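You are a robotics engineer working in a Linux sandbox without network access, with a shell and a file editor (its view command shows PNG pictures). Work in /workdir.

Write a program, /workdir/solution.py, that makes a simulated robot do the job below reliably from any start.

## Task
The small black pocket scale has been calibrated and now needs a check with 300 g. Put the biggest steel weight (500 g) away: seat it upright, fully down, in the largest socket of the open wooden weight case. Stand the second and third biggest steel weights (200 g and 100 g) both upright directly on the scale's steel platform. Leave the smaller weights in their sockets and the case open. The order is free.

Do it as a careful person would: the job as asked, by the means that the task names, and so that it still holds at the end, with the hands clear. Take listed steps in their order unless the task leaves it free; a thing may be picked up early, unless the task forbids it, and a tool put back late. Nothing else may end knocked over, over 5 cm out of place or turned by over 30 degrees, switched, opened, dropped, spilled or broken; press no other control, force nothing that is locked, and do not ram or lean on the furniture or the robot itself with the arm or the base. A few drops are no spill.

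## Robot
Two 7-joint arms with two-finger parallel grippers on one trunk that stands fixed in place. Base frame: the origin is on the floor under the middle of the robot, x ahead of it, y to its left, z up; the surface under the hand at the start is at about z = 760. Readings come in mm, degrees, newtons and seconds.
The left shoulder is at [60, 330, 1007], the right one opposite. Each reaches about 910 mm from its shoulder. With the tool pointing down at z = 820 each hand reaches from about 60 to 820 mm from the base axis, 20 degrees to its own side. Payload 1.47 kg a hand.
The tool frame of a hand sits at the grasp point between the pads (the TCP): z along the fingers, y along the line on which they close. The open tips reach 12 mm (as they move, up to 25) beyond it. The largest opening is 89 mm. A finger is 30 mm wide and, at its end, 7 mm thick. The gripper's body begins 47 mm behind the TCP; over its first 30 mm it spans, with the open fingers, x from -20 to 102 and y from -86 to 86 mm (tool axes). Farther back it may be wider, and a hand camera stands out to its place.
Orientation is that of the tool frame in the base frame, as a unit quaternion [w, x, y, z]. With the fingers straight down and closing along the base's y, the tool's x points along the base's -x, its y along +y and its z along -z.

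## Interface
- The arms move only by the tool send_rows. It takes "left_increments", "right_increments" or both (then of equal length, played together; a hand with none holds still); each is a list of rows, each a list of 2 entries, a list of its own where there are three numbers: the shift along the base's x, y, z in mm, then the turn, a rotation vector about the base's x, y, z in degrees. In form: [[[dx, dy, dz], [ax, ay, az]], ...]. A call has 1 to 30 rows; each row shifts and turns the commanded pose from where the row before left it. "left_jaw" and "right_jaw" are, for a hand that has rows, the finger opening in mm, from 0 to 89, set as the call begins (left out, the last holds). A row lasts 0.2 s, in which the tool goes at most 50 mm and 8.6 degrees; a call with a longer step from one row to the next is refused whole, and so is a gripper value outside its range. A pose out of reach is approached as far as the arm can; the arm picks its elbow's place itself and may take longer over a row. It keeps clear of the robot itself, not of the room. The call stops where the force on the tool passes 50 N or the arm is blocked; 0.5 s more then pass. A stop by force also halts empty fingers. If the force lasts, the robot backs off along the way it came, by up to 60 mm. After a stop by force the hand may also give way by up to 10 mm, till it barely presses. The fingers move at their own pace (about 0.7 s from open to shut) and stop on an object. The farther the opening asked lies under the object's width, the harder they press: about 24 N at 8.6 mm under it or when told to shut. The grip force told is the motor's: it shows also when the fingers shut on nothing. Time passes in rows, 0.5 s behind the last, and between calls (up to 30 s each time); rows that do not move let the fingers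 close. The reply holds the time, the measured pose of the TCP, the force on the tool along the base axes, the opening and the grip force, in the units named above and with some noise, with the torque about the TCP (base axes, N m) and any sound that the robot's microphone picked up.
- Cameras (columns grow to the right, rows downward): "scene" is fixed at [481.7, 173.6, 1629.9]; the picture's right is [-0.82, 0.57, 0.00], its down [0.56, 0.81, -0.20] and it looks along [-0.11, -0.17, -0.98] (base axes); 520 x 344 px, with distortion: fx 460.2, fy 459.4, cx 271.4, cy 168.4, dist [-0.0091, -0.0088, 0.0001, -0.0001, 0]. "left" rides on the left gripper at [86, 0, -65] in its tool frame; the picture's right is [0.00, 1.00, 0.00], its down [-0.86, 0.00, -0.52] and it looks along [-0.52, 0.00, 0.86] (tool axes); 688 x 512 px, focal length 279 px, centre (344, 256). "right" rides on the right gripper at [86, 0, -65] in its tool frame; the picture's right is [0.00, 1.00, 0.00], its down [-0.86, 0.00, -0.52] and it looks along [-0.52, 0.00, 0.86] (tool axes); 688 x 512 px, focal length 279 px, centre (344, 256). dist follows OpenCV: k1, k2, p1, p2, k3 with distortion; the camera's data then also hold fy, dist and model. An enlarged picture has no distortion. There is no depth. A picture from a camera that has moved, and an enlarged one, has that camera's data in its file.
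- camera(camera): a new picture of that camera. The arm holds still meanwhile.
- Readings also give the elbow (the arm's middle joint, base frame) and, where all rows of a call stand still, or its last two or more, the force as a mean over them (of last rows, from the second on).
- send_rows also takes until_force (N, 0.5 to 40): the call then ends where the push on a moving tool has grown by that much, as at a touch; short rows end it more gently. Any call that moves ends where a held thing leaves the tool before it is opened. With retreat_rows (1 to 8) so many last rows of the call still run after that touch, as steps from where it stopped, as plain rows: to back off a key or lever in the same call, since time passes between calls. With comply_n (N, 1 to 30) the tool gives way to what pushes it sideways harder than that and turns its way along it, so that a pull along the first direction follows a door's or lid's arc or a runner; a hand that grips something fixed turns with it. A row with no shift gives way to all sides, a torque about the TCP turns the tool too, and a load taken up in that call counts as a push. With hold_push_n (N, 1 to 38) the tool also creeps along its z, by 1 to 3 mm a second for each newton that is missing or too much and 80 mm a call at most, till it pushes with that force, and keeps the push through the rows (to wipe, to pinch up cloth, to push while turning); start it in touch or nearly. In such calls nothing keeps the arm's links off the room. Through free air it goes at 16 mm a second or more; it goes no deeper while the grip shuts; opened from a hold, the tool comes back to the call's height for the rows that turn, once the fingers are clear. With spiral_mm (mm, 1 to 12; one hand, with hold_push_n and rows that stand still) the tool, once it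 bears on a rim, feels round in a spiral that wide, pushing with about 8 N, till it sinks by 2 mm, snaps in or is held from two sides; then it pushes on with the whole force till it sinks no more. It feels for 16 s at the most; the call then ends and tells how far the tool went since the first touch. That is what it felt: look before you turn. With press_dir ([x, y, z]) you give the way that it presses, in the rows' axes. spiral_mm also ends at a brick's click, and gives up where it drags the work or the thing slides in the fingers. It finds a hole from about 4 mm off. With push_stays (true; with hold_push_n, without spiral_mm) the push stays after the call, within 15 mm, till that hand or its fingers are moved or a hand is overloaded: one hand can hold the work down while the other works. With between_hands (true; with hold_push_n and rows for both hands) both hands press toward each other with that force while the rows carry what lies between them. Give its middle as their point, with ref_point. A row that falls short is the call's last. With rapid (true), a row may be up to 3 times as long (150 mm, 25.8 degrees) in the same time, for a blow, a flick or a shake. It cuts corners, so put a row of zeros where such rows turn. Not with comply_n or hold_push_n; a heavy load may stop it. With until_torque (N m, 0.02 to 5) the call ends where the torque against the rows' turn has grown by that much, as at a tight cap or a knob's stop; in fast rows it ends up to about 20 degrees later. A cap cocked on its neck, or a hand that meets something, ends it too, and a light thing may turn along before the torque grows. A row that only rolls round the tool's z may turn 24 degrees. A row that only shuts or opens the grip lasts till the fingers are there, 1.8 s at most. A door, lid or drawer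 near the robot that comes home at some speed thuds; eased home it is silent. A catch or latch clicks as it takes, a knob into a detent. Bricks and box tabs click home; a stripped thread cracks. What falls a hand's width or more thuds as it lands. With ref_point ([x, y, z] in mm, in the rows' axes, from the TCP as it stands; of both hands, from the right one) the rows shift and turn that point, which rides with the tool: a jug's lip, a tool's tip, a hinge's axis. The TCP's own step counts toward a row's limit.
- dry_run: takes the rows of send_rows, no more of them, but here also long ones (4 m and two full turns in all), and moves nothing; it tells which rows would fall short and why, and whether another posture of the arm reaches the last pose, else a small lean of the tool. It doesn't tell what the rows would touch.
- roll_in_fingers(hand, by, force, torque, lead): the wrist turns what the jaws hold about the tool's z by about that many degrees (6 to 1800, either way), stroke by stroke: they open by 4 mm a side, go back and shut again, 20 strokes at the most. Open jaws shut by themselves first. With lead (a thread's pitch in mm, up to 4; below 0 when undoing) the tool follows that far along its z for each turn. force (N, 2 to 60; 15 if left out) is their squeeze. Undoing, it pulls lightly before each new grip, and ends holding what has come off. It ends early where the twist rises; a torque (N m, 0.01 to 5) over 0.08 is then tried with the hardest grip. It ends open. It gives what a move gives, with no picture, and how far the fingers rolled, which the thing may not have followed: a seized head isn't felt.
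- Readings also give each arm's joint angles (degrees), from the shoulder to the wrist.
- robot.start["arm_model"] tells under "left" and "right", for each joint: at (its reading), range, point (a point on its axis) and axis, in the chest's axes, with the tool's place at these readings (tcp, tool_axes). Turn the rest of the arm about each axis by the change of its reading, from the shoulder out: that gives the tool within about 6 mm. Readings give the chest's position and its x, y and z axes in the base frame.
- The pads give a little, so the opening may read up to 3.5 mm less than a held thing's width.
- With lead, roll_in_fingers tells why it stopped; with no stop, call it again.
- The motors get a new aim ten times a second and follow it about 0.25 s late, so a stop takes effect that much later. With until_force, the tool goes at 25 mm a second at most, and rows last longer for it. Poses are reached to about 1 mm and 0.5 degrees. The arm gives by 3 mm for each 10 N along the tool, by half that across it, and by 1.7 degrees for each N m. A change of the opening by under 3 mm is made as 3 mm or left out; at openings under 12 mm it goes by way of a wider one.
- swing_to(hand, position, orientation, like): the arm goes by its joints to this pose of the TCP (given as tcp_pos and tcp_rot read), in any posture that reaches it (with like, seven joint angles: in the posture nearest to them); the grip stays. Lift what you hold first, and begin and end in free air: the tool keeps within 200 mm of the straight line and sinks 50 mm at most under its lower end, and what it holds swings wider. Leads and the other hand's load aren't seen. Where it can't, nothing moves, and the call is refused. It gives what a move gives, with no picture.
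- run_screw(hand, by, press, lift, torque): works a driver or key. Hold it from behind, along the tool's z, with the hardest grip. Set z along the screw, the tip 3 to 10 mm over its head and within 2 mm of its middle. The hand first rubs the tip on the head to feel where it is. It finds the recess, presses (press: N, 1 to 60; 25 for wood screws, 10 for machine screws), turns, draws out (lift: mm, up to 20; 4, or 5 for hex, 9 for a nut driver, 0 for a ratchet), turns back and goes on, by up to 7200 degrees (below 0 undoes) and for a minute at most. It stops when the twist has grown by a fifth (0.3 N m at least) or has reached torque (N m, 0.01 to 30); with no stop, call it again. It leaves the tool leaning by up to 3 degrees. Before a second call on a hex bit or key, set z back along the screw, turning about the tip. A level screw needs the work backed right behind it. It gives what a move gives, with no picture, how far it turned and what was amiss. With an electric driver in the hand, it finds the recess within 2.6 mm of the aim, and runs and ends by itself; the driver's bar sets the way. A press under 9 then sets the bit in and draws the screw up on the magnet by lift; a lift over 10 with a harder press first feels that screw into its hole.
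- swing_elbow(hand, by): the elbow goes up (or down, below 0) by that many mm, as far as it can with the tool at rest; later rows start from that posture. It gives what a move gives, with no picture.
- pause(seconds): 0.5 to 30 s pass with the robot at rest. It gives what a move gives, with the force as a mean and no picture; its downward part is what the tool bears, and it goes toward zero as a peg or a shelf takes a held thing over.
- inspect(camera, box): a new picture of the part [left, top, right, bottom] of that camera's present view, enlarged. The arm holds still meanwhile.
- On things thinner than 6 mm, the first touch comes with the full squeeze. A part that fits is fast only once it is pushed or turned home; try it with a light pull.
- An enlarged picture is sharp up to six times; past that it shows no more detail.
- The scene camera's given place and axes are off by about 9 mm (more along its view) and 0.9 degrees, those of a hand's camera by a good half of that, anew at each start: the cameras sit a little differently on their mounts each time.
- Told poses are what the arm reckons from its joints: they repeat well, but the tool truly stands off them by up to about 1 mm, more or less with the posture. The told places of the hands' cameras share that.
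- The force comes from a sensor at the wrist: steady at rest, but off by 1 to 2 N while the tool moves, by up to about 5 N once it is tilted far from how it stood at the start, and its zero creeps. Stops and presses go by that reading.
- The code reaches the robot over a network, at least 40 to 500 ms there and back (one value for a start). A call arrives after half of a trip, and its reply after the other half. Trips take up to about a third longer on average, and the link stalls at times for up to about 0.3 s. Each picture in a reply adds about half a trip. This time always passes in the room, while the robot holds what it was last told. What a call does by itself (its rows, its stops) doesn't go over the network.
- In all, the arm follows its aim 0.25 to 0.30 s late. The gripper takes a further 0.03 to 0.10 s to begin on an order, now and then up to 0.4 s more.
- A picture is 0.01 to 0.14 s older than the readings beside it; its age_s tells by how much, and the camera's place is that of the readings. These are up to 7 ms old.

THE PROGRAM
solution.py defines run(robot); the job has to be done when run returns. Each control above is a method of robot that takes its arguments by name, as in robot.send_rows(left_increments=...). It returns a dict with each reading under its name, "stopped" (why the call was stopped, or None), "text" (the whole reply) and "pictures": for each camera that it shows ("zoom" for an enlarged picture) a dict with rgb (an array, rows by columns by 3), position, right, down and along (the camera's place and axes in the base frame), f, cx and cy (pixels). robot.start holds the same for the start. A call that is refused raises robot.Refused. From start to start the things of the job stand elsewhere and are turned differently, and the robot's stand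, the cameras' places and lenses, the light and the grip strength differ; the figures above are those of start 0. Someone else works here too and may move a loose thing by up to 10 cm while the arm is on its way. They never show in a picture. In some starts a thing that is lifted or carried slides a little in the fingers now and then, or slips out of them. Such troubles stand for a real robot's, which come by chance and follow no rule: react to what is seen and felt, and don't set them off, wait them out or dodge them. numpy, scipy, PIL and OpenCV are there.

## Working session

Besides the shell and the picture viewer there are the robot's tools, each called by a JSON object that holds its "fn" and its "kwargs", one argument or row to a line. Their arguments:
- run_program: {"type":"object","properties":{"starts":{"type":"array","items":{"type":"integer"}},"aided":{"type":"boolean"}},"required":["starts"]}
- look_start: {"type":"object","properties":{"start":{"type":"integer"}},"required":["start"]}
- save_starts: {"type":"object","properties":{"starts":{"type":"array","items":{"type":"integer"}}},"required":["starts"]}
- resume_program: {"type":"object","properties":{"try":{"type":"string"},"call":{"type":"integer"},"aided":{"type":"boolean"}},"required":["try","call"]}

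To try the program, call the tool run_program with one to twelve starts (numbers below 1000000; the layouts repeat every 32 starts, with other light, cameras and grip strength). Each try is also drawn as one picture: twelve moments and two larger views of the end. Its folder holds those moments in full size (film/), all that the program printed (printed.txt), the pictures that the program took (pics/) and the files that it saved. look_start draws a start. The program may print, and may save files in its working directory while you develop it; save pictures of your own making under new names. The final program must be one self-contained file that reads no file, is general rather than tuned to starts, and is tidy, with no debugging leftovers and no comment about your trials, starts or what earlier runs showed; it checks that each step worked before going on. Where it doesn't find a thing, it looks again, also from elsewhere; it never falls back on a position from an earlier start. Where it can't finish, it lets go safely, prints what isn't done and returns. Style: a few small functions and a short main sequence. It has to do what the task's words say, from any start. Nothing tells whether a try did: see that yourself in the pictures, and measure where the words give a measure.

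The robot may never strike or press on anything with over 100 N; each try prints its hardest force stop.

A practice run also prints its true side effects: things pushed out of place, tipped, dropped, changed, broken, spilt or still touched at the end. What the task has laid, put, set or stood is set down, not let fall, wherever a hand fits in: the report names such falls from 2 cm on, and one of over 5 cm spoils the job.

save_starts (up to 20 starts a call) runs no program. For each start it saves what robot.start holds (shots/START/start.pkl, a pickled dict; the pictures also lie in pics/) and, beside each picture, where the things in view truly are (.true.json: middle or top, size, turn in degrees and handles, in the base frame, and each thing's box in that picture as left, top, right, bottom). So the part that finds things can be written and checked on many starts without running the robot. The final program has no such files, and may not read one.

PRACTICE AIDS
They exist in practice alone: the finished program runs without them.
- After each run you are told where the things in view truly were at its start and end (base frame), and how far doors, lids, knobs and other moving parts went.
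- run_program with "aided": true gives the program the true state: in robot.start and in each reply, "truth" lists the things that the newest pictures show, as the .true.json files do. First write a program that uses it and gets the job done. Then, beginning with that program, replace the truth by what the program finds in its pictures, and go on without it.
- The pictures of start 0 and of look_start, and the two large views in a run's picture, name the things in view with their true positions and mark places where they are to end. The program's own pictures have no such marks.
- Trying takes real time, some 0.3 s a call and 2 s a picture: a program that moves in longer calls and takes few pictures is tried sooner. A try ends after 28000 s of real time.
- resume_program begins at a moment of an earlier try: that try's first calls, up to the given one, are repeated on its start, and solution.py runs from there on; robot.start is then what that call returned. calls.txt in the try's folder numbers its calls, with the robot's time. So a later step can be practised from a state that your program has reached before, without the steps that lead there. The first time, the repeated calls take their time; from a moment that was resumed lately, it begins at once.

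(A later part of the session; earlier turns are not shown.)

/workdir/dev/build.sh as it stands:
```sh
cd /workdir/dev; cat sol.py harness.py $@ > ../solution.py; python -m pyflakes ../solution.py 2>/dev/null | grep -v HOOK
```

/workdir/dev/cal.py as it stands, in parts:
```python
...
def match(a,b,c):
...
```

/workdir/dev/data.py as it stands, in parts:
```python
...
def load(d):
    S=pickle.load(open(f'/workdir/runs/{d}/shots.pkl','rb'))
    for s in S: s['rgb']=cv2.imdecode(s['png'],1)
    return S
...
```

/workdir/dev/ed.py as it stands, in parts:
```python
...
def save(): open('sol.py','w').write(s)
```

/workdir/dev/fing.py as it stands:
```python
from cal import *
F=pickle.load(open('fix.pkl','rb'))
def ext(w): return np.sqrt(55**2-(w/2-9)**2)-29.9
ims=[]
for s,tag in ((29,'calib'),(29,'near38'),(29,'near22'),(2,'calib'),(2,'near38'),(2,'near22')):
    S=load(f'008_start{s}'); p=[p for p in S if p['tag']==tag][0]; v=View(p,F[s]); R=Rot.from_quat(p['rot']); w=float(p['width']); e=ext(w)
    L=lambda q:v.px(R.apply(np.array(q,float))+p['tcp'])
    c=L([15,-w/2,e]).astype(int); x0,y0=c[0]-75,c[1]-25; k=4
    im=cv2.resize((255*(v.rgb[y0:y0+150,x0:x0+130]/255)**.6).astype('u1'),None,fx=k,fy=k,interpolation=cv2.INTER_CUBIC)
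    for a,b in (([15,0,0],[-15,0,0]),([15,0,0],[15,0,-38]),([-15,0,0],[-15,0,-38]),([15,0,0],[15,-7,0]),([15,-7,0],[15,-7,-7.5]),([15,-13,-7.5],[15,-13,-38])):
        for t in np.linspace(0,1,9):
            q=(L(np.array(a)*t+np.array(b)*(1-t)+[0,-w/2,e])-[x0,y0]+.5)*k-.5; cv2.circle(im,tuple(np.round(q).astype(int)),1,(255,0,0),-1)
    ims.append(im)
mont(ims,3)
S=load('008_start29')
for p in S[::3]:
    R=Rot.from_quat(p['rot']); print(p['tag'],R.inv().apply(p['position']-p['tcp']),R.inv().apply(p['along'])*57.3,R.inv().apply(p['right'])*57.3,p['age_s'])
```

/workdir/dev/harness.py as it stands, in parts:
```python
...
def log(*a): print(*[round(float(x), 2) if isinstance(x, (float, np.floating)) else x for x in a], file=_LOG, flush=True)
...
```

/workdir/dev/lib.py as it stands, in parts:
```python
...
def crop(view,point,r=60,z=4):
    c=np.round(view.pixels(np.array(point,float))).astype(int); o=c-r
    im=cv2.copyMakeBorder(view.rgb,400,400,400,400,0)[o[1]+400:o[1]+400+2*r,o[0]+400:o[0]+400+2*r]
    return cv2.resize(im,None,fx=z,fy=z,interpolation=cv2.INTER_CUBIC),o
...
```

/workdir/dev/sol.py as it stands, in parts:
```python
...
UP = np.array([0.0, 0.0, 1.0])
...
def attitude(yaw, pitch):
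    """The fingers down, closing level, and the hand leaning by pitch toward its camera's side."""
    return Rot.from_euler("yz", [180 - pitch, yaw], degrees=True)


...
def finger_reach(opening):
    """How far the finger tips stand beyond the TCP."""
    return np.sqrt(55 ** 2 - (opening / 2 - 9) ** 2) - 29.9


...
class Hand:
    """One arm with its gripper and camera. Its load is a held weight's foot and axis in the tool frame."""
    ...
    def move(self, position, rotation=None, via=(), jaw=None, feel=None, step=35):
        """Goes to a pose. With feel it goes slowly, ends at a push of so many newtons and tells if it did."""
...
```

View /workdir/runs/027_start1334/film.png

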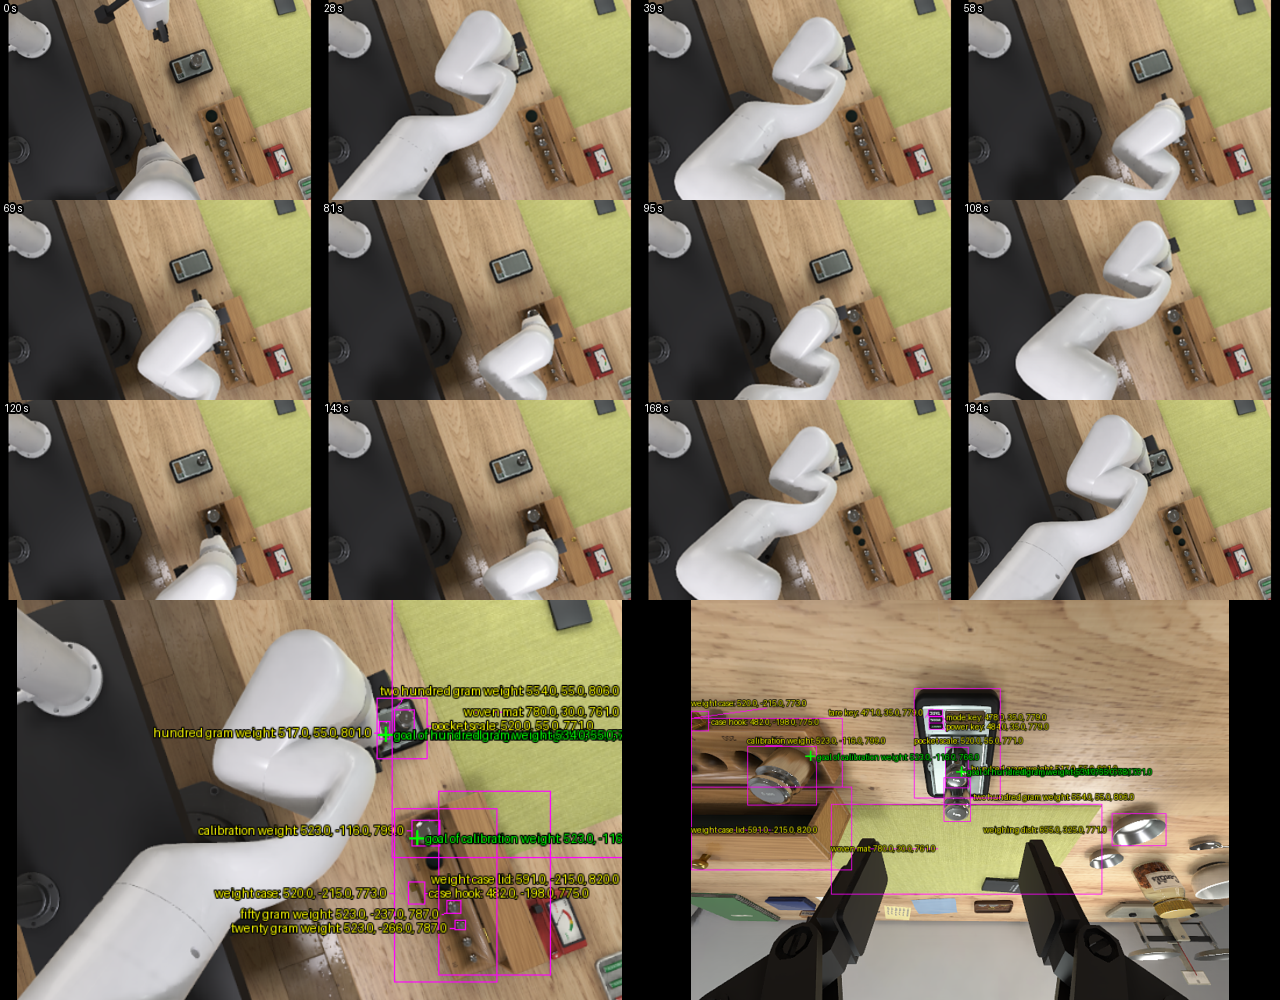

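```bash
cd /workdir; cat > solution.py <<'EOF'
def run(robot):
    print(robot.start["text"][:900])
EOF
```

```text
(no output)
```

{"fn": "resume_program", "kwargs": {
  "try": "027_start1334",
  "call": 79
}}

```text
start 1334: the program ran to its end; ended at 132 s after 0 calls; force stops 1, the hardest at 50 N; side effects: weight is still touched; picture: runs/029_start1334/film.png
truly, at the start (base frame, mm): calibration weight middle [534.0, 55.0, 814.0], turned -90.0 degrees; five hundred gram socket top [523.0, -116.0, 766.0], turned -90.0 degrees; two hundred gram weight middle [523.0, -163.0, 790.0], turned -109.0 degrees; pocket scale platform top [534.0, 55.0, 781.0], turned -90.0 degrees; hundred gram weight middle [523.0, -202.0, 788.0], turned -98.0 degrees; tare key middle [471.0, 35.0, 779.0], slid to -0.0 (shut 0.0, open 1.0); mode key middle [478.0, 35.0, 779.0], slid to -0.0 (shut 0.0, open 1.0); power key middle [484.0, 35.0, 780.0], slid to -0.0 (shut 0.0, open 1.0); pocket scale middle [520.0, 55.0, 771.0], turned -90.0 degrees; case hook middle [481.0, -198.0, 775.0], turned to 70.0 degrees (shut 0.0, open 70.0); fifty gram weight middle [523.0, -236.0, 787.0], turned -87.0 degrees; weight case lid middle [591.0, -215.0, 820.0], turned to 92.0 degrees (shut 0.0, open 92.0); twenty gram weight middle [523.0, -266.0, 787.0], turned -76.0 degrees; weight case middle [520.0, -215.0, 773.0], turned -90.0 degrees; twenty gram weight middle [523.0, -293.0, 787.0], turned -65.0 degrees; weighing dish middle [655.0, 325.0, 771.0], turned -90.0 degrees
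truly, at the end (base frame, mm): calibration weight middle [523.0, -116.0, 799.0], turned -90.0 degrees; five hundred gram socket top [523.0, -116.0, 766.0], turned -90.0 degrees; two hundred gram weight middle [554.0, 55.0, 806.0], turned -109.0 degrees; pocket scale platform top [534.0, 55.0, 781.0], turned -90.0 degrees; hundred gram weight middle [523.0, -203.0, 788.0], turned -98.0 degrees; fifty gram weight middle [523.0, -236.0, 787.0], turned -87.0 degrees; weight case middle [520.0, -215.0, 773.0], turned -90.0 degrees; case hook middle [481.0, -198.0, 775.0], turned to 70.0 degrees (shut 0.0, open 70.0); weight case lid middle [591.0, -215.0, 820.0], turned to 92.0 degrees (shut 0.0, open 92.0); twenty gram weight middle [523.0, -266.0, 787.0], turned -76.0 degrees; twenty gram weight middle [523.0, -293.0, 787.0], turned -65.0 degrees; ten gram weight middle [523.0, -319.0, 787.0], turned -54.0 degrees; tester slider middle [645.0, -287.0, 777.0], slid to 0.0 (shut 0.0, open 20.0); battery tester middle [666.0, -320.0, 770.0], turned -90.0 degrees; power key middle [484.0, 35.0, 780.0], slid to -0.0 (shut 0.0, open 1.0); mode key middle [478.0, 35.0, 780.0], slid to -0.0 (shut 0.0, open 1.0)
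truly, parts that move: tare key slides from 0 (shut) to 1 (open) mm: -0 at the start, -0 to -0 on the way, -0 at the end; mode key slides from 0 (shut) to 1 (open) mm: -0 at the start, -0 to -0 on the way, -0 at the end; power key slides from 0 (shut) to 1 (open) mm: -0 at the start, -0 to -0 on the way, -0 at the end; case hook turns from 0 (shut) to 70 (open) degrees: 70 at the start, 70 to 70 on the way, 70 at the end; weight case lid turns from 0 (shut) to 92 (open) degrees: 92 at the start, 92 to 92 on the way, 92 at the end; tester slider slides from 0 (shut) to 20 (open) mm: 0 at the start, 0 to 0 on the way, 0 at the end
clock: 132.0
left_tcp_pos: [300.3, 449.6, 1100.1]
left_tcp_rot: [0.0, -0.001, 1.0, 0.0]
left_wrist_force: [0.0, 0.1, -0.1]
left_mean force: [-0.05, -0.03, -0.04]
left_wrist_torque: [0.0, -0.01, 0.0]
left_grip_width: 88.8
left_finger_force: 0.1
left_joint angles: [55.5, -66.8, -36.8, 125.2, -36.4, 112.0, -156.2]
left_elbow: [-57.1, 556.0, 1160.9]
right_tcp_pos: [518.3, -203.2, 822.5]
right_tcp_rot: [0.127, -0.003, 0.992, 0.001]
right_wrist_force: [-0.3, -0.6, 0.3]
right_mean force: [-0.52, -0.63, 1.97]
right_wrist_torque: [0.09, 0.0, 0.04]
right_grip_width: 19.6
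right_finger_force: 27.7
right_joint angles: [54.6, 10.0, -37.3, 139.5, 4.9, 18.6, -166.3]
right_elbow: [139.0, -274.1, 1287.9]
right joints allow a turn about the tool's z of: [360.0, -10.0]
chest position: [-0.1, -0.1, 1006.9]
chest axes: [[1.0, 0.0, 0.0], [0.0, 1.0, 0.0], [0.0, 0.0, 1.0]]
stops so far: 1, the hardest at 50 N
st
```

```bash
cd /workdir; python - <<'EOF'
from PIL import Image
ims=[Image.open(f'runs/027_start1334/pics/{n}_right.png') for n in ('094','107')]
W=Image.new('RGB',(1320,660))
for i,im in enumerate(ims): W.paste(im.crop((234,200,454,420)).resize((660,660),Image.LANCZOS),(660*i,0))
W.save('dev/m.png')
EOF
cd dev; grep -h -B2 "_jaw': 0.0" ../runs/02[3568]_*/log.txt | sed 's/J [-0-9 ]*//' | grep -A1 "until_force': 4" | grep -v "^--" | paste - - | awk '{$1="";print}' | sed "s/send_ //g; s/{[^}]*}//g" | grep -E "w (2[0-9]|19)\.[0-9] *$" | cut -c1-170 | tail -40
```

```text
 r [619.2, -231.6, 827.9] F [-0.6, -0.1, 0.0] w 28.1  104.6 r [619.2, -231.6, 828.2] F [-0.1, 0.5, -0.2] w 27.7 
 r [618.3, -231.7, 828.0] F [0.0, 0.2, -0.2] w 27.7  140.7 r [618.1, -231.3, 829.3] F [-1.1, 0.1, 2.3] w 24.8 
 r [619.2, -270.5, 823.3] F [-0.2, 0.3, 0.0] w 25.6  188.5 r [619.1, -270.4, 824.1] F [0.1, 0.8, 2.0] w 19.4 
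 r [667.7, -147.0, 828.9] F [0.3, -0.4, 0.0] w 27.2  1012.8 r [667.5, -147.0, 830.0] F [-0.2, -0.6, 2.0] w 24.8 
 r [653.9, -8.7, 810.3] F [0.2, -0.2, 0.9] w 42.2  1114.3 r [653.9, -8.8, 810.3] F [0.0, -0.1, 0.7] w 27.9 
 r [667.9, -185.5, 823.7] F [0.1, -0.1, 0.2] w 26.5  1156.4 r [668.2, -186.0, 824.5] F [0.2, -0.2, 3.0] w 19.7 
 r [615.1, -99.1, 802.7] F [0.5, -0.1, 0.5] w 36.0  1241.5 r [615.2, -99.0, 803.3] F [0.3, 0.6, 1.7] w 22.1 
 r [621.1, -52.0, 804.7] F [0.3, -0.2, 0.4] w 36.0  1324.4 r [621.2, -52.0, 804.9] F [0.1, 0.0, 0.7] w 22.1 
 l [587.7, -19.7, 828.5] F [-0.2, 0.0, -0.4] w 27.2  380.9 l [587.4, -19.5, 829.7] F [-0.7, 0.5, 2.6] w 24.8 
 l [556.0, 96.2, 810.8] F [-0.4, 0.1, -0.1] w 42.0  461.4 l [556.1, 96.4, 810.9] F [-0.6, 0.3, -0.1] w 28.0 
 l [588.0, -57.2, 822.8] F [-0.5, 0.1, -0.4] w 25.5  502.8 l [587.8, -57.1, 823.6] F [-0.6, 0.5, 0.8] w 20.5 
 l [513.6, 52.1, 805.0] F [-0.3, 0.5, -0.1] w 36.0  626.5 l [513.7, 52.2, 805.1] F [-0.4, 0.3, 0.1] w 22.0 
 l [531.3, 92.6, 805.0] F [-0.5, 0.7, -0.4] w 36.0  685.7 l [531.6, 92.7, 805.2] F [-0.4, 0.7, -0.3] w 22.0 
 l [569.0, 39.3, 829.0] F [0.3, -0.1, 0.4] w 27.2  339.8 l [569.0, 39.2, 829.5] F [0.1, -0.1, 1.3] w 24.8 
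 l [557.3, 189.1, 810.8] F [0.4, -0.2, 0.2] w 41.5  433.7 l [557.1, 189.3, 810.8] F [0.4, -0.2, 0.3] w 27.9 
 l [569.7, 0.8, 822.9] F [0.5, -0.5, -0.1] w 26.5  470.8 l [569.5, 0.8, 824.2] F [0.4, 0.0, 2.7] w 19.7 
 l [546.8, 168.0, 788.7] F [2.4, -0.8, 0.6] w 36.0  639.9 l [546.8, 168.1, 788.9] F [2.2, -0.9, 0.5] w 22.1 
 l [581.7, 189.7, 788.4] F [0.0, -1.1, 0.2] w 36.0  734.8 l [581.7, 189.7, 788.6] F [-0.2, -0.7, 0.2] w 22.1 
 l [545.0, 171.9, 788.5] F [2.1, -0.8, 0.3] w 36.0  838.0 l [545.6, 171.4, 788.7] F [2.1, -1.0, 0.2] w 22.1 
 l [524.1, -18.7, 828.5] F [0.3, -0.1, 0.0] w 28.0  86.0 l [523.9, -18.9, 829.2] F [0.2, 0.0, 2.5] w 24.8 
 l [526.1, -58.1, 821.9] F [0.3, -0.3, 0.2] w 25.6  132.1 l [526.1, -58.1, 822.0] F [0.5, -0.3, 0.5] w 22.1 
 r [518.7, -164.1, 829.6] F [-0.2, -0.1, 0.0] w 27.1  105.2 r [518.7, -164.2, 829.7] F [-0.1, -0.2, 0.1] w 24.8 
 r [520.0, -203.1, 823.7] F [-0.3, 0.1, 0.2] w 26.5  161.3 r [519.8, -203.3, 824.4] F [-0.2, 0.3, 1.9] w 19.6 
 r [519.8, -126.6, 827.9] F [-0.1, -0.2, 0.2] w 27.6  stopped in row 12 (right hand): the force on the tool changed by as much as 98.1 r [520.2, -126.6, 829.7] F [-0.7, -
 r [520.5, -165.1, 822.0] F [0.2, -0.3, 0.1] w 25.6  148.8 r [520.7, -164.8, 821.2] F [0.4, -0.1, 0.5] w 22.0 
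 l [619.9, 110.4, 828.0] F [0.3, 0.9, 1.1] w 27.5  207.8 l [619.9, 110.4, 827.9] F [0.5, 0.6, 0.0] w 27.5 
 l [619.8, 73.1, 822.7] F [0.5, 0.2, 0.0] w 26.0  254.3 l [619.7, 73.2, 823.1] F [0.3, 0.5, 2.5] w 19.5 
 l [519.9, 69.6, 828.4] F [0.2, -0.1, 0.2] w 28.1  98.8 l [520.0, 70.3, 828.6] F [-0.6, 1.2, 2.3] w 26.1 
 l [519.4, 31.7, 822.0] F [-0.1, -0.2, 0.2] w 26.1  149.0 l [519.4, 31.7, 823.2] F [-0.8, 0.6, 2.0] w 20.8 
 r [518.2, -193.4, 829.0] F [-0.6, 0.3, -0.3] w 27.5  88.3 r [518.5, -193.6, 829.3] F [-0.3, 0.1, -0.1] w 25.0 
 r [518.7, -173.7, 829.0] F [0.5, 0.0, -0.2] w 27.5  89.0 r [518.5, -173.8, 829.4] F [0.0, -0.4, 1.5] w 24.9 
 r [518.8, -212.9, 822.6] F [0.3, 0.0, -0.1] w 25.5  137.0 r [518.8, -212.9, 823.3] F [0.2, 0.2, 2.0] w 20.3 
 l [519.8, -80.5, 827.8] F [-0.2, 0.2, 0.4] w 27.6  88.3 l [519.8, -80.3, 828.1] F [-0.4, 0.9, 1.3] w 27.3 
 l [501.5, -84.6, 822.6] F [0.1, 0.4, 0.1] w 31.9  136.8 l [501.6, -84.4, 822.6] F [0.1, 0.9, 0.4] w 27.9 
 l [519.3, -118.7, 821.5] F [0.1, 0.4, 0.1] w 26.0  191.2 l [519.3, -118.8, 821.8] F [0.1, 0.2, 0.6] w 22.0 
 l [569.4, 39.8, 828.2] F [-0.1, -0.3, 0.0] w 27.3  79.9 l [569.4, 40.0, 829.5] F [-0.5, -0.2, 2.7] w 24.8 
 l [568.5, 40.1, 828.2] F [-0.1, -1.7, 1.0] w 27.6  110.3 l [568.8, 41.0, 828.8] F [-0.2, 0.6, 2.7] w 25.5 
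 l [568.9, 0.6, 821.8] F [-0.2, 0.3, 0.0] w 25.5  156.9 l [569.0, 0.2, 823.5] F [-0.4, 0.2, 2.4] w 19.6 
 r [518.5, -164.2, 826.4] F [-0.2, -0.4, 0.7] w 27.6  74.0 r [519.4, -163.8, 827.6] F [0.3, 1.5, 2.6] w 26.5 
 r [519.4, -203.6, 820.2] F [-0.1, -0.6, 0.7] w 26.0  121.2 r [519.4, -203.3, 820.4] F [-0.3, -0.8, 1.0] w 22.1 
```

View /workdir/dev/m.png

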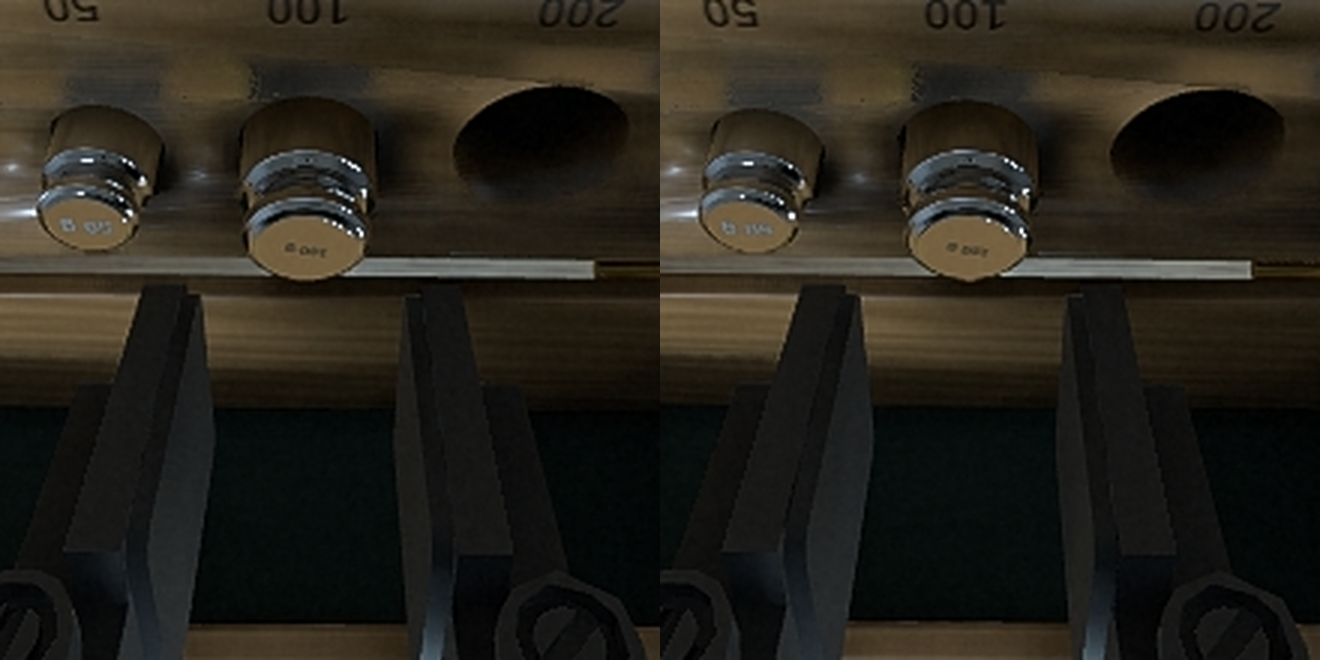

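```bash
cd /workdir/dev; cat > slips.py <<'EOF'
import glob,re,sys,numpy as np
vec=lambda l,k=0: np.array(re.findall(r'\[([^\]]*)\]',l)[k].replace(',',' ').split(),float)
n={}
for d in sorted(glob.glob('/workdir/runs/0*')):
    try: L=open(d+'/log.txt').read().splitlines()
    except: continue
    if any(l.startswith('DROP') for l in L) or int(d.split('/')[-1][:3])<12: continue
    g=None
    for l in L:
        m=re.match(r'\s+([\d.]+) send_ . (\[.*?\]) F .* w ([\d.]+) J',l)
        if m:
            t,p,w=float(m[1]),vec(m[2]),float(m[3])
            if "_jaw': 0" in l: g=(t,p,w); last=(t,p,w); k='500' if w>32 else '200' if w>23.5 else '100'; n[k]=n.get(k,0)+1; continue
            if g and '_jaw' in l: g=None
            if g and abs(w-last[2])>1.0:
                print(d.split('/')[-1],'grip w',g[2],'z',g[1][2],'->',w,'after %.1f-%.1fs'%(last[0]-g[0],t-g[0]),'from',np.round(last[1]-g[1]),'to',np.round(p-g[1]))
                if w<10: g=None
            last=(t,p,w)
        elif l.startswith('load') and g:
            try: c=vec(l)
            except: continue
            if len(c)==4 and (abs(c[1])>2.2 or abs(c[3])>2): print(d.split('/')[-1],'   slide',g[2],'after %.1fs'%(last[0]-g[0]),l[5:60])
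print(n)
EOF
python slips.py
```

```text
018_start10 grip w 38.1 z 841.2 -> 33.9 after 1.4-3.5s from [-1.  1. 17.] to [ -1. -17.  19.]
018_start10    slide 38.1 after 4.7s 500 g [ -0.05 -19.25   0.    -0.46] 0.52
020_start15    slide 38.0 after 12.1s 500 g [-0.26 -2.4   0.    0.  ] 0.78
020_start15 grip w 20.8 z 823.0 -> 19.5 after 0.0-1.9s from [0. 0. 0.] to [ 0.  1. 26.]
022_start0    slide 38.1 after 35.0s 500 g [ 0.05 -0.79  3.61 22.29] 0.57
022_start0    slide 38.1 after 69.6s 500 g [-0.24  1.72  1.19 18.46] 0.82
022_start0    slide 37.6 after 1.1s 500 g [ 0.15 -5.16 -2.93  4.53] 0.56
022_start0    slide 37.6 after 40.5s 500 g [-0.46  3.28 -2.14 12.39] 0.77
022_start0    slide 38.1 after 43.1s 500 g [ 0.09  1.07  1.54 12.66] 0.67
022_start0    slide 37.6 after 1.0s 500 g [-0.17 -3.02  0.    0.  ] 0.72
022_start0    slide 37.6 after 42.3s 500 g [-0.37  4.65 -0.47 17.87] 0.72
022_start0    slide 37.6 after 1.1s 500 g [ 0.39 -2.5   0.    0.  ] 0.73
022_start0    slide 37.6 after 56.3s 500 g [-0.39  4.89 -0.51 19.79] 0.7
022_start0    slide 37.6 after 66.2s 500 g [ 0.  -3.8  0.   0. ] 0.74
022_start0    slide 37.6 after 1.1s 500 g [ 0.49 -4.05 -0.59  4.46] 0.7
022_start0    slide 37.6 after 82.3s 500 g [-0.16  4.27 -1.43 19.01] 0.76
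022_start0    slide 37.6 after 1.2s 500 g [-0.31 -2.99  0.    0.  ] 0.59
022_start0    slide 37.6 after 41.7s 500 g [-0.29  3.72  0.82 23.79] 0.71
022_start0    slide 37.6 after 1.0s 500 g [-0.12 -3.78 -0.69  2.25] 0.58
022_start0    slide 37.6 after 56.8s 500 g [-0.1   5.73 -1.39 21.5 ] 0.9
022_start16    slide 37.9 after 1.3s 500 g [ -0.8  -11.31   0.     0.  ] 0.9
022_start16    slide 37.9 after 77.8s 500 g [-0.24 -2.73  0.98 -0.53] 0.68
022_start16    slide 37.6 after 34.4s 500 g [-0.12 -0.19  2.69 18.27] 0.52
022_start16    slide 37.6 after 78.2s 500 g [-0.41 -5.08  1.01 11.26] 0.86
022_start16    slide 37.6 after 15.8s 500 g [-0.29 -3.94  3.32 -1.02] 0.69
022_start16    slide 37.6 after 18.5s 500 g [ 1.52 -3.92  0.    0.  ] 0.82
022_start16    slide 37.6 after 48.2s 500 g [-0.73  3.42 -0.72 12.54] 0.7
022_start16    slide 37.6 after 15.9s 500 g [ 0.92 -5.13 -0.53 -4.31] 0.72
022_start16    slide 37.6 after 48.3s 500 g [ 0.84  0.25  1.08 15.25] 0.69
022_start16    slide 37.6 after 58.4s 500 g [-1.12 -1.87 -0.36 -2.08] 0.77
022_start16    slide 37.6 after 43.9s 500 g [-0.19  3.78 -0.87 14.97] 0.7
022_start16    slide 37.6 after 15.8s 500 g [ 0.42 -1.97  1.13 -3.23] 0.8
022_start16    slide 37.6 after 77.2s 500 g [  0.31  -7.12  -0.23 -10.3 ] 0.62
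022_start16    slide 37.6 after 109.8s 500 g [-0.2  -0.09  0.57  2.31] 0.75
022_start16    slide 37.6 after 117.5s 500 g [-0.07 -0.28  0.57  2.22] 0.74
022_start3    slide 38.0 after 29.7s 500 g [ 0.83 -0.23 -0.41 -6.42] 0.63
022_start3    slide 38.0 after 31.9s 500 g [-0.08  0.25  0.79 13.5 ] 0.52
022_start3    slide 38.0 after 48.0s 500 g [ 0.07 -2.84  0.    0.  ] 0.52
022_start3    slide 38.0 after 62.8s 500 g [ 0.38  2.68  2.03 14.15] 0.66
022_start3    slide 37.6 after 32.7s 500 g [0.27 0.04 0.89 8.9 ] 0.53
023_start30    slide 24.8 after 19.6s 200 g [-0.55 -1.79 -0.83 -4.07] 0.76
023_start30    slide 19.5 after 20.3s 100 g [-0.09 -2.38  0.    0.  ] 0.79
023_start5    slide 38.2 after 1.1s 500 g [-1.16  2.99  0.    0.  ] 0.84
023_start5    slide 38.2 after 11.6s 500 g [ 1.32 -2.57  0.    0.  ] 0.82
023_start5 grip w 27.7 z 828.2 -> 0.0 after 0.0-1.4s from [0. 0. 0.] to [ 0.  0. 22.]
023_start5    slide 24.8 after 19.7s 200 g [-0.49 -3.2   0.    0.  ] 0.79
023_start5 grip w 19.4 z 824.1 -> 0.0 after 1.8-5.3s from [-1. -0. 26.] to [-54.   2.  27.]
024_start13 grip w 38.0 z 841.8 -> 0.0 after 1.0-8.5s from [-0. -1.  8.] to [  -6. -122.   13.]
024_start14    slide 38.1 after 5.1s 500 g [  0.66 -12.73   0.     0.  ] 0.33
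024_start14    slide 38.1 after 13.9s 500 g [  0.   -12.94   0.     0.  ] 0.37
024_start14    slide 38.1 after 23.4s 500 g [-0.17  0.57 -2.26  2.13] 0.75
024_start17    slide 38.1 after 12.9s 500 g [ 0.67 -1.95  1.94 -2.47] 0.51
026_start24    slide 38.0 after 12.3s 500 g [ 0.   -2.48  0.    0.  ] 0.63
026_start24    slide 24.9 after 20.4s 200 g [ 0.09 -4.25  0.    0.  ] 0.69
026_start26    slide 20.8 after 1.8s 100 g [ 0.84  0.62  0.02 -4.17] 0.61
026_start27    slide 19.5 after 20.9s 100 g [-0.15 -2.79  0.    0.  ] 1.0
026_start28    slide 38.0 after 11.7s 500 g [ 0.07 -2.58  0.    0.  ] 0.87
026_start28    slide 24.9 after 19.9s 200 g [ 0.31 -8.54  0.    0.  ] 0.89
026_start31 grip w 27.3 z 828.1 -> 0.0 after 0.0-2.3s from [0. 0. 0.] to [ 0. -0. 30.]
026_start31    slide 27.9 after 1.5s 200 g [-0.81  0.03 -1.94 -7.3 ] 0.59
026_start31    slide 27.9 after 19.5s 200 g [ 0.46 -3.79 -2.08  8.97] 0.53
026_start31 grip w 22.0 z 821.8 -> 19.5 after 1.7-9.3s from [ 0.  0. 28.] to [-53.  79.   0.]
026_start31    slide 22.0 after 10.4s 100 g [-0.27 -2.81  0.    0.  ] 0.81
028_start1268    slide 38.1 after 11.4s 500 g [ 0.   -6.28  0.    0.  ] 1.1
028_start1268 grip w 24.8 z 829.5 -> 0.0 after 0.0-1.4s from [0. 0. 0.] to [ 1.  0. 24.]
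028_start1334 grip w 26.5 z 827.6 -> 24.8 after 0.0-1.8s from [0. 0. 0.] to [-0. -1. 28.]
028_start1334    slide 22.1 after 1.7s 100 g [-0.24  2.69 -2.93 -0.36] 0.73
{'500': 46, '200': 21, '100': 21}
```

```bash
cd /workdir/dev; head -c 1800 exp1.py; echo ......; head -c 2200 exp2.py; echo ......; head -c 1500 fing2.py; ls -la --time-style=full-iso exp1.py exp2.py fing.py fing2.py hands.png | cut -c30-
```

```text
def _run(robot):
    bench = Bench(robot); bench.get_ready(); hand = bench.hand
    for weight in (WEIGHTS[0]._replace(pinch=54, held=33.5, opening=50), WEIGHTS[1], WEIGHTS[2]):
        bench.pick(weight, weight.home)
        p0 = hand.aim[0].copy(); G = p0 + 15 * hand.aim[1].apply(UP)
        G = G + [-0, 0, 90]
        for pitch in (15, 30, 45, 55, 15):
            R = attitude(0, pitch); hand.move(G - 15 * R.apply(UP), R); hand.look()
            log("PITCH", weight.name, pitch, {k[:5]: v["tilt"] for k, v in _T.items() if k.endswith(("calibration weight", "hundred gram weight"))})
        hand.move(p0, attitude(0, 15))
        hand.move(p0 - [0, 0, {38: 17, 28: 32, 22: 30}[weight.width]], feel=6); hand.set_jaw(hand.opening + 5); hand.move(p0 + [0, 0, 30])
......

def turn_rows(p0, R0, p1, R1, extra, n):
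    z0, z1 = R0.apply(UP), R1.apply(UP)
    tilt = unit(np.cross(z0, z1)) * np.arccos(np.clip(z0 @ z1, -1, 1))
    roll = ((Rot.from_rotvec(tilt) * R0).inv() * R1).as_rotvec()[2] + np.radians(extra)
    Rs = [Rot.from_rotvec(tilt * t) * R0 * Rot.from_rotvec(UP * roll * t) for t in np.linspace(0, 1, n + 1)]
    return [[((p1 - p0) / n).tolist(), (b * a.inv()).as_rotvec(degrees=True).tolist()] for a, b in zip(Rs, Rs[1:])], np.degrees(roll)
def _run(robot):
    hands = [Hand(robot, s) for s in ("left", "right")]
    first = True
    for hand, other in (hands, hands[::-1]):
        other.move(np.array([300, 450 * other.sign, 1100.]), DOWN)
        for x, y in ((403, 65), (520, 110), (570, 180), (620, 70)) if hand.sign > 0 else ((670, -20), (620, -100), (470, -60)):
            R0 = attitude(0, 15); P = np.array([x, y, 925.])
            hand.move(P - [34, 0, 0], R0); J = robot.last[hand.side + "_joint angles"]
            log("AT", hand.side, x, y, J)
            for pitch, yaws in ((-60, (120, 150, 180, 210, 240)), (0, range(0, 360, 45))):
                line = []
                for yaw in yaws:
                    R1 = attitude(yaw, pitch); p1 = P - 15 * R1.apply(UP)
                    _, roll = turn_rows(*hand.aim, p1, R1, 0, 1)
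                    extra = 360 * round(-(J[6] - roll) / 360) * -1
                    rows, roll = turn_rows(*hand.aim, p1, R1, extra, 12)
                    rows += [[[0, 0, -130], [0, 0, 0]], [[0, 0, 130], [0, 0, 0]]]
                    back, _ = turn_rows(p1, R1, P - [34, 0, 0], attitude(0, 30), 0, 1), None
                    e2 = 360 * round((-roll - back[1]) / 360)
                    rows += turn_rows(p1, R1, P - [34, 0, 0], attitude(0, 30), e2, 12)[0]
                    r = robot.robot.dry_run(**{hand.side + "_increments": rows})
                    keys = {k: v for k, v in r.items() if k not in ("text", "pictures", "stopped", "truth")}
                    if first or ("short" in r["text"] and yaw == 180): log("TEXT", keys, r["text"][:600]); first = False
                    line.append((yaw, round(roll), str([v for k, v in keys.items() if "short" in k])[:60] if any("short" in k for......
from cal import *
from scipy.ndimage import map_coordinates, gaussian_filter
F=pickle.load(open('fix.pkl','rb'))
def ext(w): return np.sqrt(55**2-(w/2-9)**2)-29.9
def lines(m):
    a,dz,t,dp,b,t0=m
    return [([a,2.8,dz],[a,6,dz]),([a,t,dz-2.5],[a,t,dz-12]),([-10,t0,dp],[10,t0,dp]),([-b,t0,-18],[-b,t0,-5])]
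def pts(m,w):
    P=[];T=[]
    for s in (-1,1):
        for a,b in lines(m):
            a=np.array(a);b=np.array(b); u=np.linspace(0,1,6)[:,None]
            P.append((a+(b-a)*u+[0,w/2,ext(w)])*[1,s,1]); T.append(np.tile((b-a)*[1,s,1],(6,1)))
    return np.vstack(P),np.vstack(T)
m0=np.array([16,0,7,-.3,15,0.])
D=[]
for s in F:
    S=load(f'008_start{s}'); side=[p for p in S if p['tag']=='calib'][0]['side']; S=[p for p in S if p['side']==side]
    mo=np.mean([Rot.from_quat(p['rot']).inv().apply(p['position']-p['tcp']) for p in S],0)
    ma=np.mean([Rot.from_quat(p['rot']).inv().apply([p['right'],p['down'],p['along']]) for p in S],0)
    print(s,side,mo,ma[2]*57.3)
    for p in S:
        if p['tag'] in ('survey','over38','near38','close38','end','up22','up28'):
            q=dict(p,position=mo,right=ma[0],down=ma[1],along=ma[2]); v=View(q,F[s]); v.run=s
            v.g=gaussian_filter(v.rgb.astype('f4').mean(2),.7); D.append(v)
runs=list(F); x=np.r_[m0,np.concatenate([F[s][:3] for s in runs])]
def setx(x):
    for v in D: k=runs.index(v.run); v.set(np.r_[x[6+3*k:9+3*k],F[v.run][3:6]])
for it,rad in enumerate((7,3,2)):
    setx(x); O=[]
    for v in D:
        P,T=pts(x[:770 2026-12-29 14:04:45.465459135 +0000 exp1.py
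304 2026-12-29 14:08:29.437646829 +0000 exp2.py
149 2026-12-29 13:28:10.703572360 +0000 fing.py
744 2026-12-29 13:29:03.385613362 +0000 fing2.py
644 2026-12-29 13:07:39.935474435 +0000 hands.png
```

```bash
cd /workdir/dev; sed -n '40,56p' ../runs/027_start1334/calls.txt | tr '\n' ';'; cat > exp3.py <<'EOF'

def _run(robot):
    hand = Hand(robot, "right")
    def probe(name, centre, body_top, opening, pitch, dx=0, dy=0, yaw=0):
        R = attitude(yaw, pitch); along = R.apply(UP)
        # point of the tips' line on the weight's axis at height z
        def tcp(z): return np.array([centre[0], centre[1] + dy, z]) - finger_reach(opening) * along + R.apply([dx, 0, 0])
        hand.move(tcp(822), R, jaw=opening); hand.move(tcp(818))
        low = 786.5 + (15 + dx) * np.sin(np.radians(pitch))
        hit = hand.move(tcp(low), feel=3, step=2)
        z = hand.position[2] - tcp(0)[2]
        print(name, "open", opening, round(float(hand.opening), 1), "pitch", pitch, "dx", dx, "dy", dy, "yaw", yaw, "tip under body top %.1f" % (body_top - z), "HIT" if hit else "free", robot.last["right_wrist_force"], "ey %.1f" % (hand.position[1] - tcp(0)[1]))
        hand.move(tcp(822), feel=14)
    for name, centre, top, w in ("200", (522.8, -163.6), 800.9, 28), ("100", (523, -203.3), 795.8, 22):
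        for opening, pitch, dx, dy, yaw in ((w + 3, 15, 0, 0, 0), (w + 4.5, 15, 0, 0, 0), (w + 6, 15, 0, 0, 0), (w + 8, 15, 0, 0, 0), (w + 4.5, 15, 9, 0, 0), (w + 4.5, 15, -9, 0, 0), (w + 4.5, 0, 0, 0, 0), (w + 4.5, 30, -7, 0, 0)):
            try: probe(name, centre, top, opening, pitch, dx, dy, yaw)
            except Trouble as t: print(name, opening, pitch, dx, t)
EOF
sh build.sh exp3.py
```

```text
40 67.7 s send_rows;41 69.0 s send_rows;42 69.0 s camera;43 71.7 s send_rows;44 71.8 s camera;45 73.8 s send_rows;46 73.9 s camera;47 75.3 s send_rows;48 76.7 s send_rows;49 80.2 s send_rows;50 80.2 s camera;51 81.1 s send_rows;52 84.1 s send_rows;53 85.2 s send_rows;54 87.0 s send_rows;55 87.1 s camera;56 94.6 s send_rows;
```

{"fn": "resume_program", "kwargs": {
  "try": "027_start1334",
  "call": 48
}}

```text
start 1334: the program ran to its end; ended at 171 s after 64 calls; force stops 0; side effects: none; picture: runs/030_start1334/film.png
truly, at the start (base frame, mm): calibration weight middle [534.0, 55.0, 814.0], turned -90.0 degrees; five hundred gram socket top [523.0, -116.0, 766.0], turned -90.0 degrees; two hundred gram weight middle [523.0, -163.0, 790.0], turned -109.0 degrees; pocket scale platform top [534.0, 55.0, 781.0], turned -90.0 degrees; hundred gram weight middle [523.0, -202.0, 788.0], turned -98.0 degrees; tare key middle [471.0, 35.0, 779.0], slid to -0.0 (shut 0.0, open 1.0); mode key middle [478.0, 35.0, 779.0], slid to -0.0 (shut 0.0, open 1.0); power key middle [484.0, 35.0, 780.0], slid to -0.0 (shut 0.0, open 1.0); pocket scale middle [520.0, 55.0, 771.0], turned -90.0 degrees; case hook middle [481.0, -198.0, 775.0], turned to 70.0 degrees (shut 0.0, open 70.0); fifty gram weight middle [523.0, -236.0, 787.0], turned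 -87.0 degrees; weight case lid middle [591.0, -215.0, 820.0], turned to 92.0 degrees (shut 0.0, open 92.0); twenty gram weight middle [523.0, -266.0, 787.0], turned -76.0 degrees; weight case middle [520.0, -215.0, 773.0], turned -90.0 degrees; twenty gram weight middle [523.0, -293.0, 787.0], turned -65.0 degrees; weighing dish middle [655.0, 325.0, 771.0], turned -90.0 degrees
truly, at the end (base frame, mm): calibration weight middle [523.0, -115.0, 799.0], turned -91.0 degrees; five hundred gram socket top [523.0, -116.0, 766.0], turned -90.0 degrees; two hundred gram weight middle [524.0, -162.0, 790.0], turned -109.0 degrees; pocket scale platform top [534.0, 55.0, 781.0], turned -90.0 degrees; hundred gram weight middle [523.0, -202.0, 788.0], turned -98.0 degrees; fifty gram weight middle [523.0, -236.0, 787.0], turned -87.0 degrees; weight case middle [520.0, -215.0, 773.0], turned -90.0 degrees; weight case lid middle [591.0, -215.0, 820.0], turned to 92.0 degrees (shut 0.0, open 92.0); case hook middle [482.0, -197.0, 775.0], turned to 70.0 degrees (shut 0.0, open 70.0); twenty gram weight middle [523.0, -266.0, 787.0], turned -76.0 degrees; twenty gram weight middle [523.0, -293.0, 787.0], turned -65.0 degrees; ten gram weight middle [523.0, -319.0, 787.0], turned -54.0 degrees; tester slider middle [645.0, -287.0, 777.0], slid to 0.0 (shut 0.0, open 20.0); battery tester middle [666.0, -320.0, 770.0], turned -90.0 degrees; power key middle [484.0, 35.0, 780.0], slid to -0.0 (shut 0.0, open 1.0); mode key middle [478.0, 35.0, 780.0], slid to -0.0 (shut 0.0, open 1.0)
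truly, parts that move: tare key slides from 0 (shut) to 1 (open) mm: -0 at the start, -0 to -0 on the way, -0 at the end; mode key slides from 0 (shut) to 1 (open) mm: -0 at the start, -0 to -0 on the way, -0 at the end; power key slides from 0 (shut) to 1 (open) mm: -0 at the start, -0 to -0 on the way, -0 at the end; case hook turns from 0 (shut) to 70 (open) degrees: 70 at the start, 70 to 70 on the way, 70 at the end; weight case lid turns from 0 (shut) to 92 (open) degrees: 92 at the start, 92 to 92 on the way, 92 at the end; tester slider slides from 0 (shut) to 20 (open) mm: 0 at the start, 0 to 0 on the way, 0 at the end
200 open 31 30.4 pitch 15 dx 0 dy 0 yaw 0 tip under body top -8.1 HIT [0.1, -0.2, 0.8] ey 0.7
200 open 32.5 33.6 pitch 15 dx 0 dy 0 yaw 0 tip under body top -8.3 HIT [-0.3, -1.6, 1.9] ey 0.0
200 open 34 33.6 pitch 15 dx 0 dy 0 yaw 0 tip under body top -8.4 HIT [0.0, -0.6, 1.3] ey -0.3
200 open 36 36.1 pitch 15 dx 0 dy 0 yaw 0 tip under body top -15.2 HIT [-0.2, -2.0, 0.3] ey -0.3
200 open 32.5 32.0 pitch 15 dx 9 dy 0 yaw 0 tip under body top -8.1 HIT [0.0, -0.3, 0.9] ey 0.1
200 open 32.5 32.0 pitch 15 dx -9 dy 0 yaw 0 tip under body top -5.7 HIT [0.3, -0.5, 1.3] ey -0.2
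200 open 32.5 32.4 pitch 0 dx 0 dy 0 yaw 0 tip under body top -7.6 HIT [-0.1, -0.5, 1.2] ey 0.0
200 open 32.5 32.4 pitch 30 dx -7 dy 0 yaw 0 tip under body top -6.8 HIT [-0.5, -0.6, 1.4] ey 0.8
100 open 25 25.3 pitch 15 dx 0 dy 0 yaw 0 tip under body top 0.4 HIT [-0.3, -1.1, 1.2] ey -0.3
100 open 26.5 25.3 pitch 15 dx 0 dy 0 yaw 0 tip under body top 1.5 HIT [-0.6, -0.5, 1.5] ey -0.4
100 open 28 28.1 pitch 15 dx 0 dy 0 yaw 0 tip under body top 0.3 HIT [-0.2, -0.6, 0.9] ey 0.1
100 open 30 30.8 pitch 15 dx 0 dy 0 yaw 0 tip under body top -5.9 HIT [0.0, -1.4, 0.8] ey -0.6
100 open 26.5 26.0 pitch 15 dx 9 dy 0 yaw 0 tip under body top 2.3 free [0.0, -1.3, 1.2] ey 0.4
100 open 26.5 26.0 pitch 15 dx -9 dy 0 yaw 0 tip under body top 2.5 HIT [0.1, -0.7, 1.1] ey 0.7
100 open 26.5 26.0 pitch 0 dx 0 dy 0 yaw 0 tip under body top 1.0 HIT [0.0, -1.1, 1.1] ey -0.5
100 open 26.5 26.0 pitch 30 dx -7 dy 0 yaw 0 tip under body top 2.6 HIT [-0.5, -0.5, 1.2] ey 0.2
```

```bash
cd /workdir/runs/027_start1268; python - <<'EOF'
import json,glob
from PIL import Image, ImageDraw
fs=sorted(glob.glob('pics/*.png'),key=lambda f:int(f.split('/')[1].split('_')[0]))[3:]
calls=[l.split() for l in open('calls.txt') if 'camera' in l]
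m={int(c[0]):f for c,f in zip(calls,fs)}
print(len(calls),len(fs))
json.dump(m,open('/workdir/dev/m1268.json','w'))
sel=[29,32,41,67,72,74,114,119,155,160,169,173]
W=Image.new('RGB',(4*344,3*344)); D=ImageDraw.Draw(W)
for i,c in enumerate(sel):
    im=Image.open(m[c]); W.paste(im.crop((172,120,516,464)),(344*(i%4),344*(i//4))); D.text((344*(i%4)+4,344*(i//4)+4),str(c),fill=(255,255,0))
    d=json.load(open(m[c][:-3]+'json')); print(c,[round(x) for x in d['position']],[round(x,2) for x in d['right']],[round(x,2) for x in d['along']])
W.save('/workdir/dev/m.png')
EOF
```

```text
428 428
29 [481, 258, 891] [0.01, 1.0, -0.0] [0.72, -0.01, -0.69]
32 [478, 224, 896] [0.01, 1.0, -0.0] [0.72, -0.01, -0.69]
41 [396, 258, 975] [0.0, 1.0, -0.0] [0.72, -0.0, -0.69]
67 [586, 280, 877] [1.0, -0.0, 0.0] [-0.0, -0.72, -0.69]
72 [585, 282, 845] [1.0, 0.0, 0.0] [0.0, -0.72, -0.69]
74 [669, 172, 868] [-0.0, -1.0, -0.0] [-0.7, 0.0, -0.71]
114 [533, 174, 944] [-0.01, -1.0, -0.0] [0.48, 0.0, -0.87]
119 [532, 172, 912] [-0.01, -1.0, -0.0] [0.48, -0.0, -0.88]
155 [539, 152, 945] [0.19, -0.98, 0.0] [0.47, 0.09, -0.88]
160 [538, 152, 912] [0.19, -0.98, 0.0] [0.47, 0.09, -0.88]
169 [395, 254, 975] [-0.0, 1.0, 0.02] [0.72, 0.01, -0.69]
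173 [472, 232, 974] [-0.01, 1.0, 0.04] [0.73, 0.03, -0.68]
```

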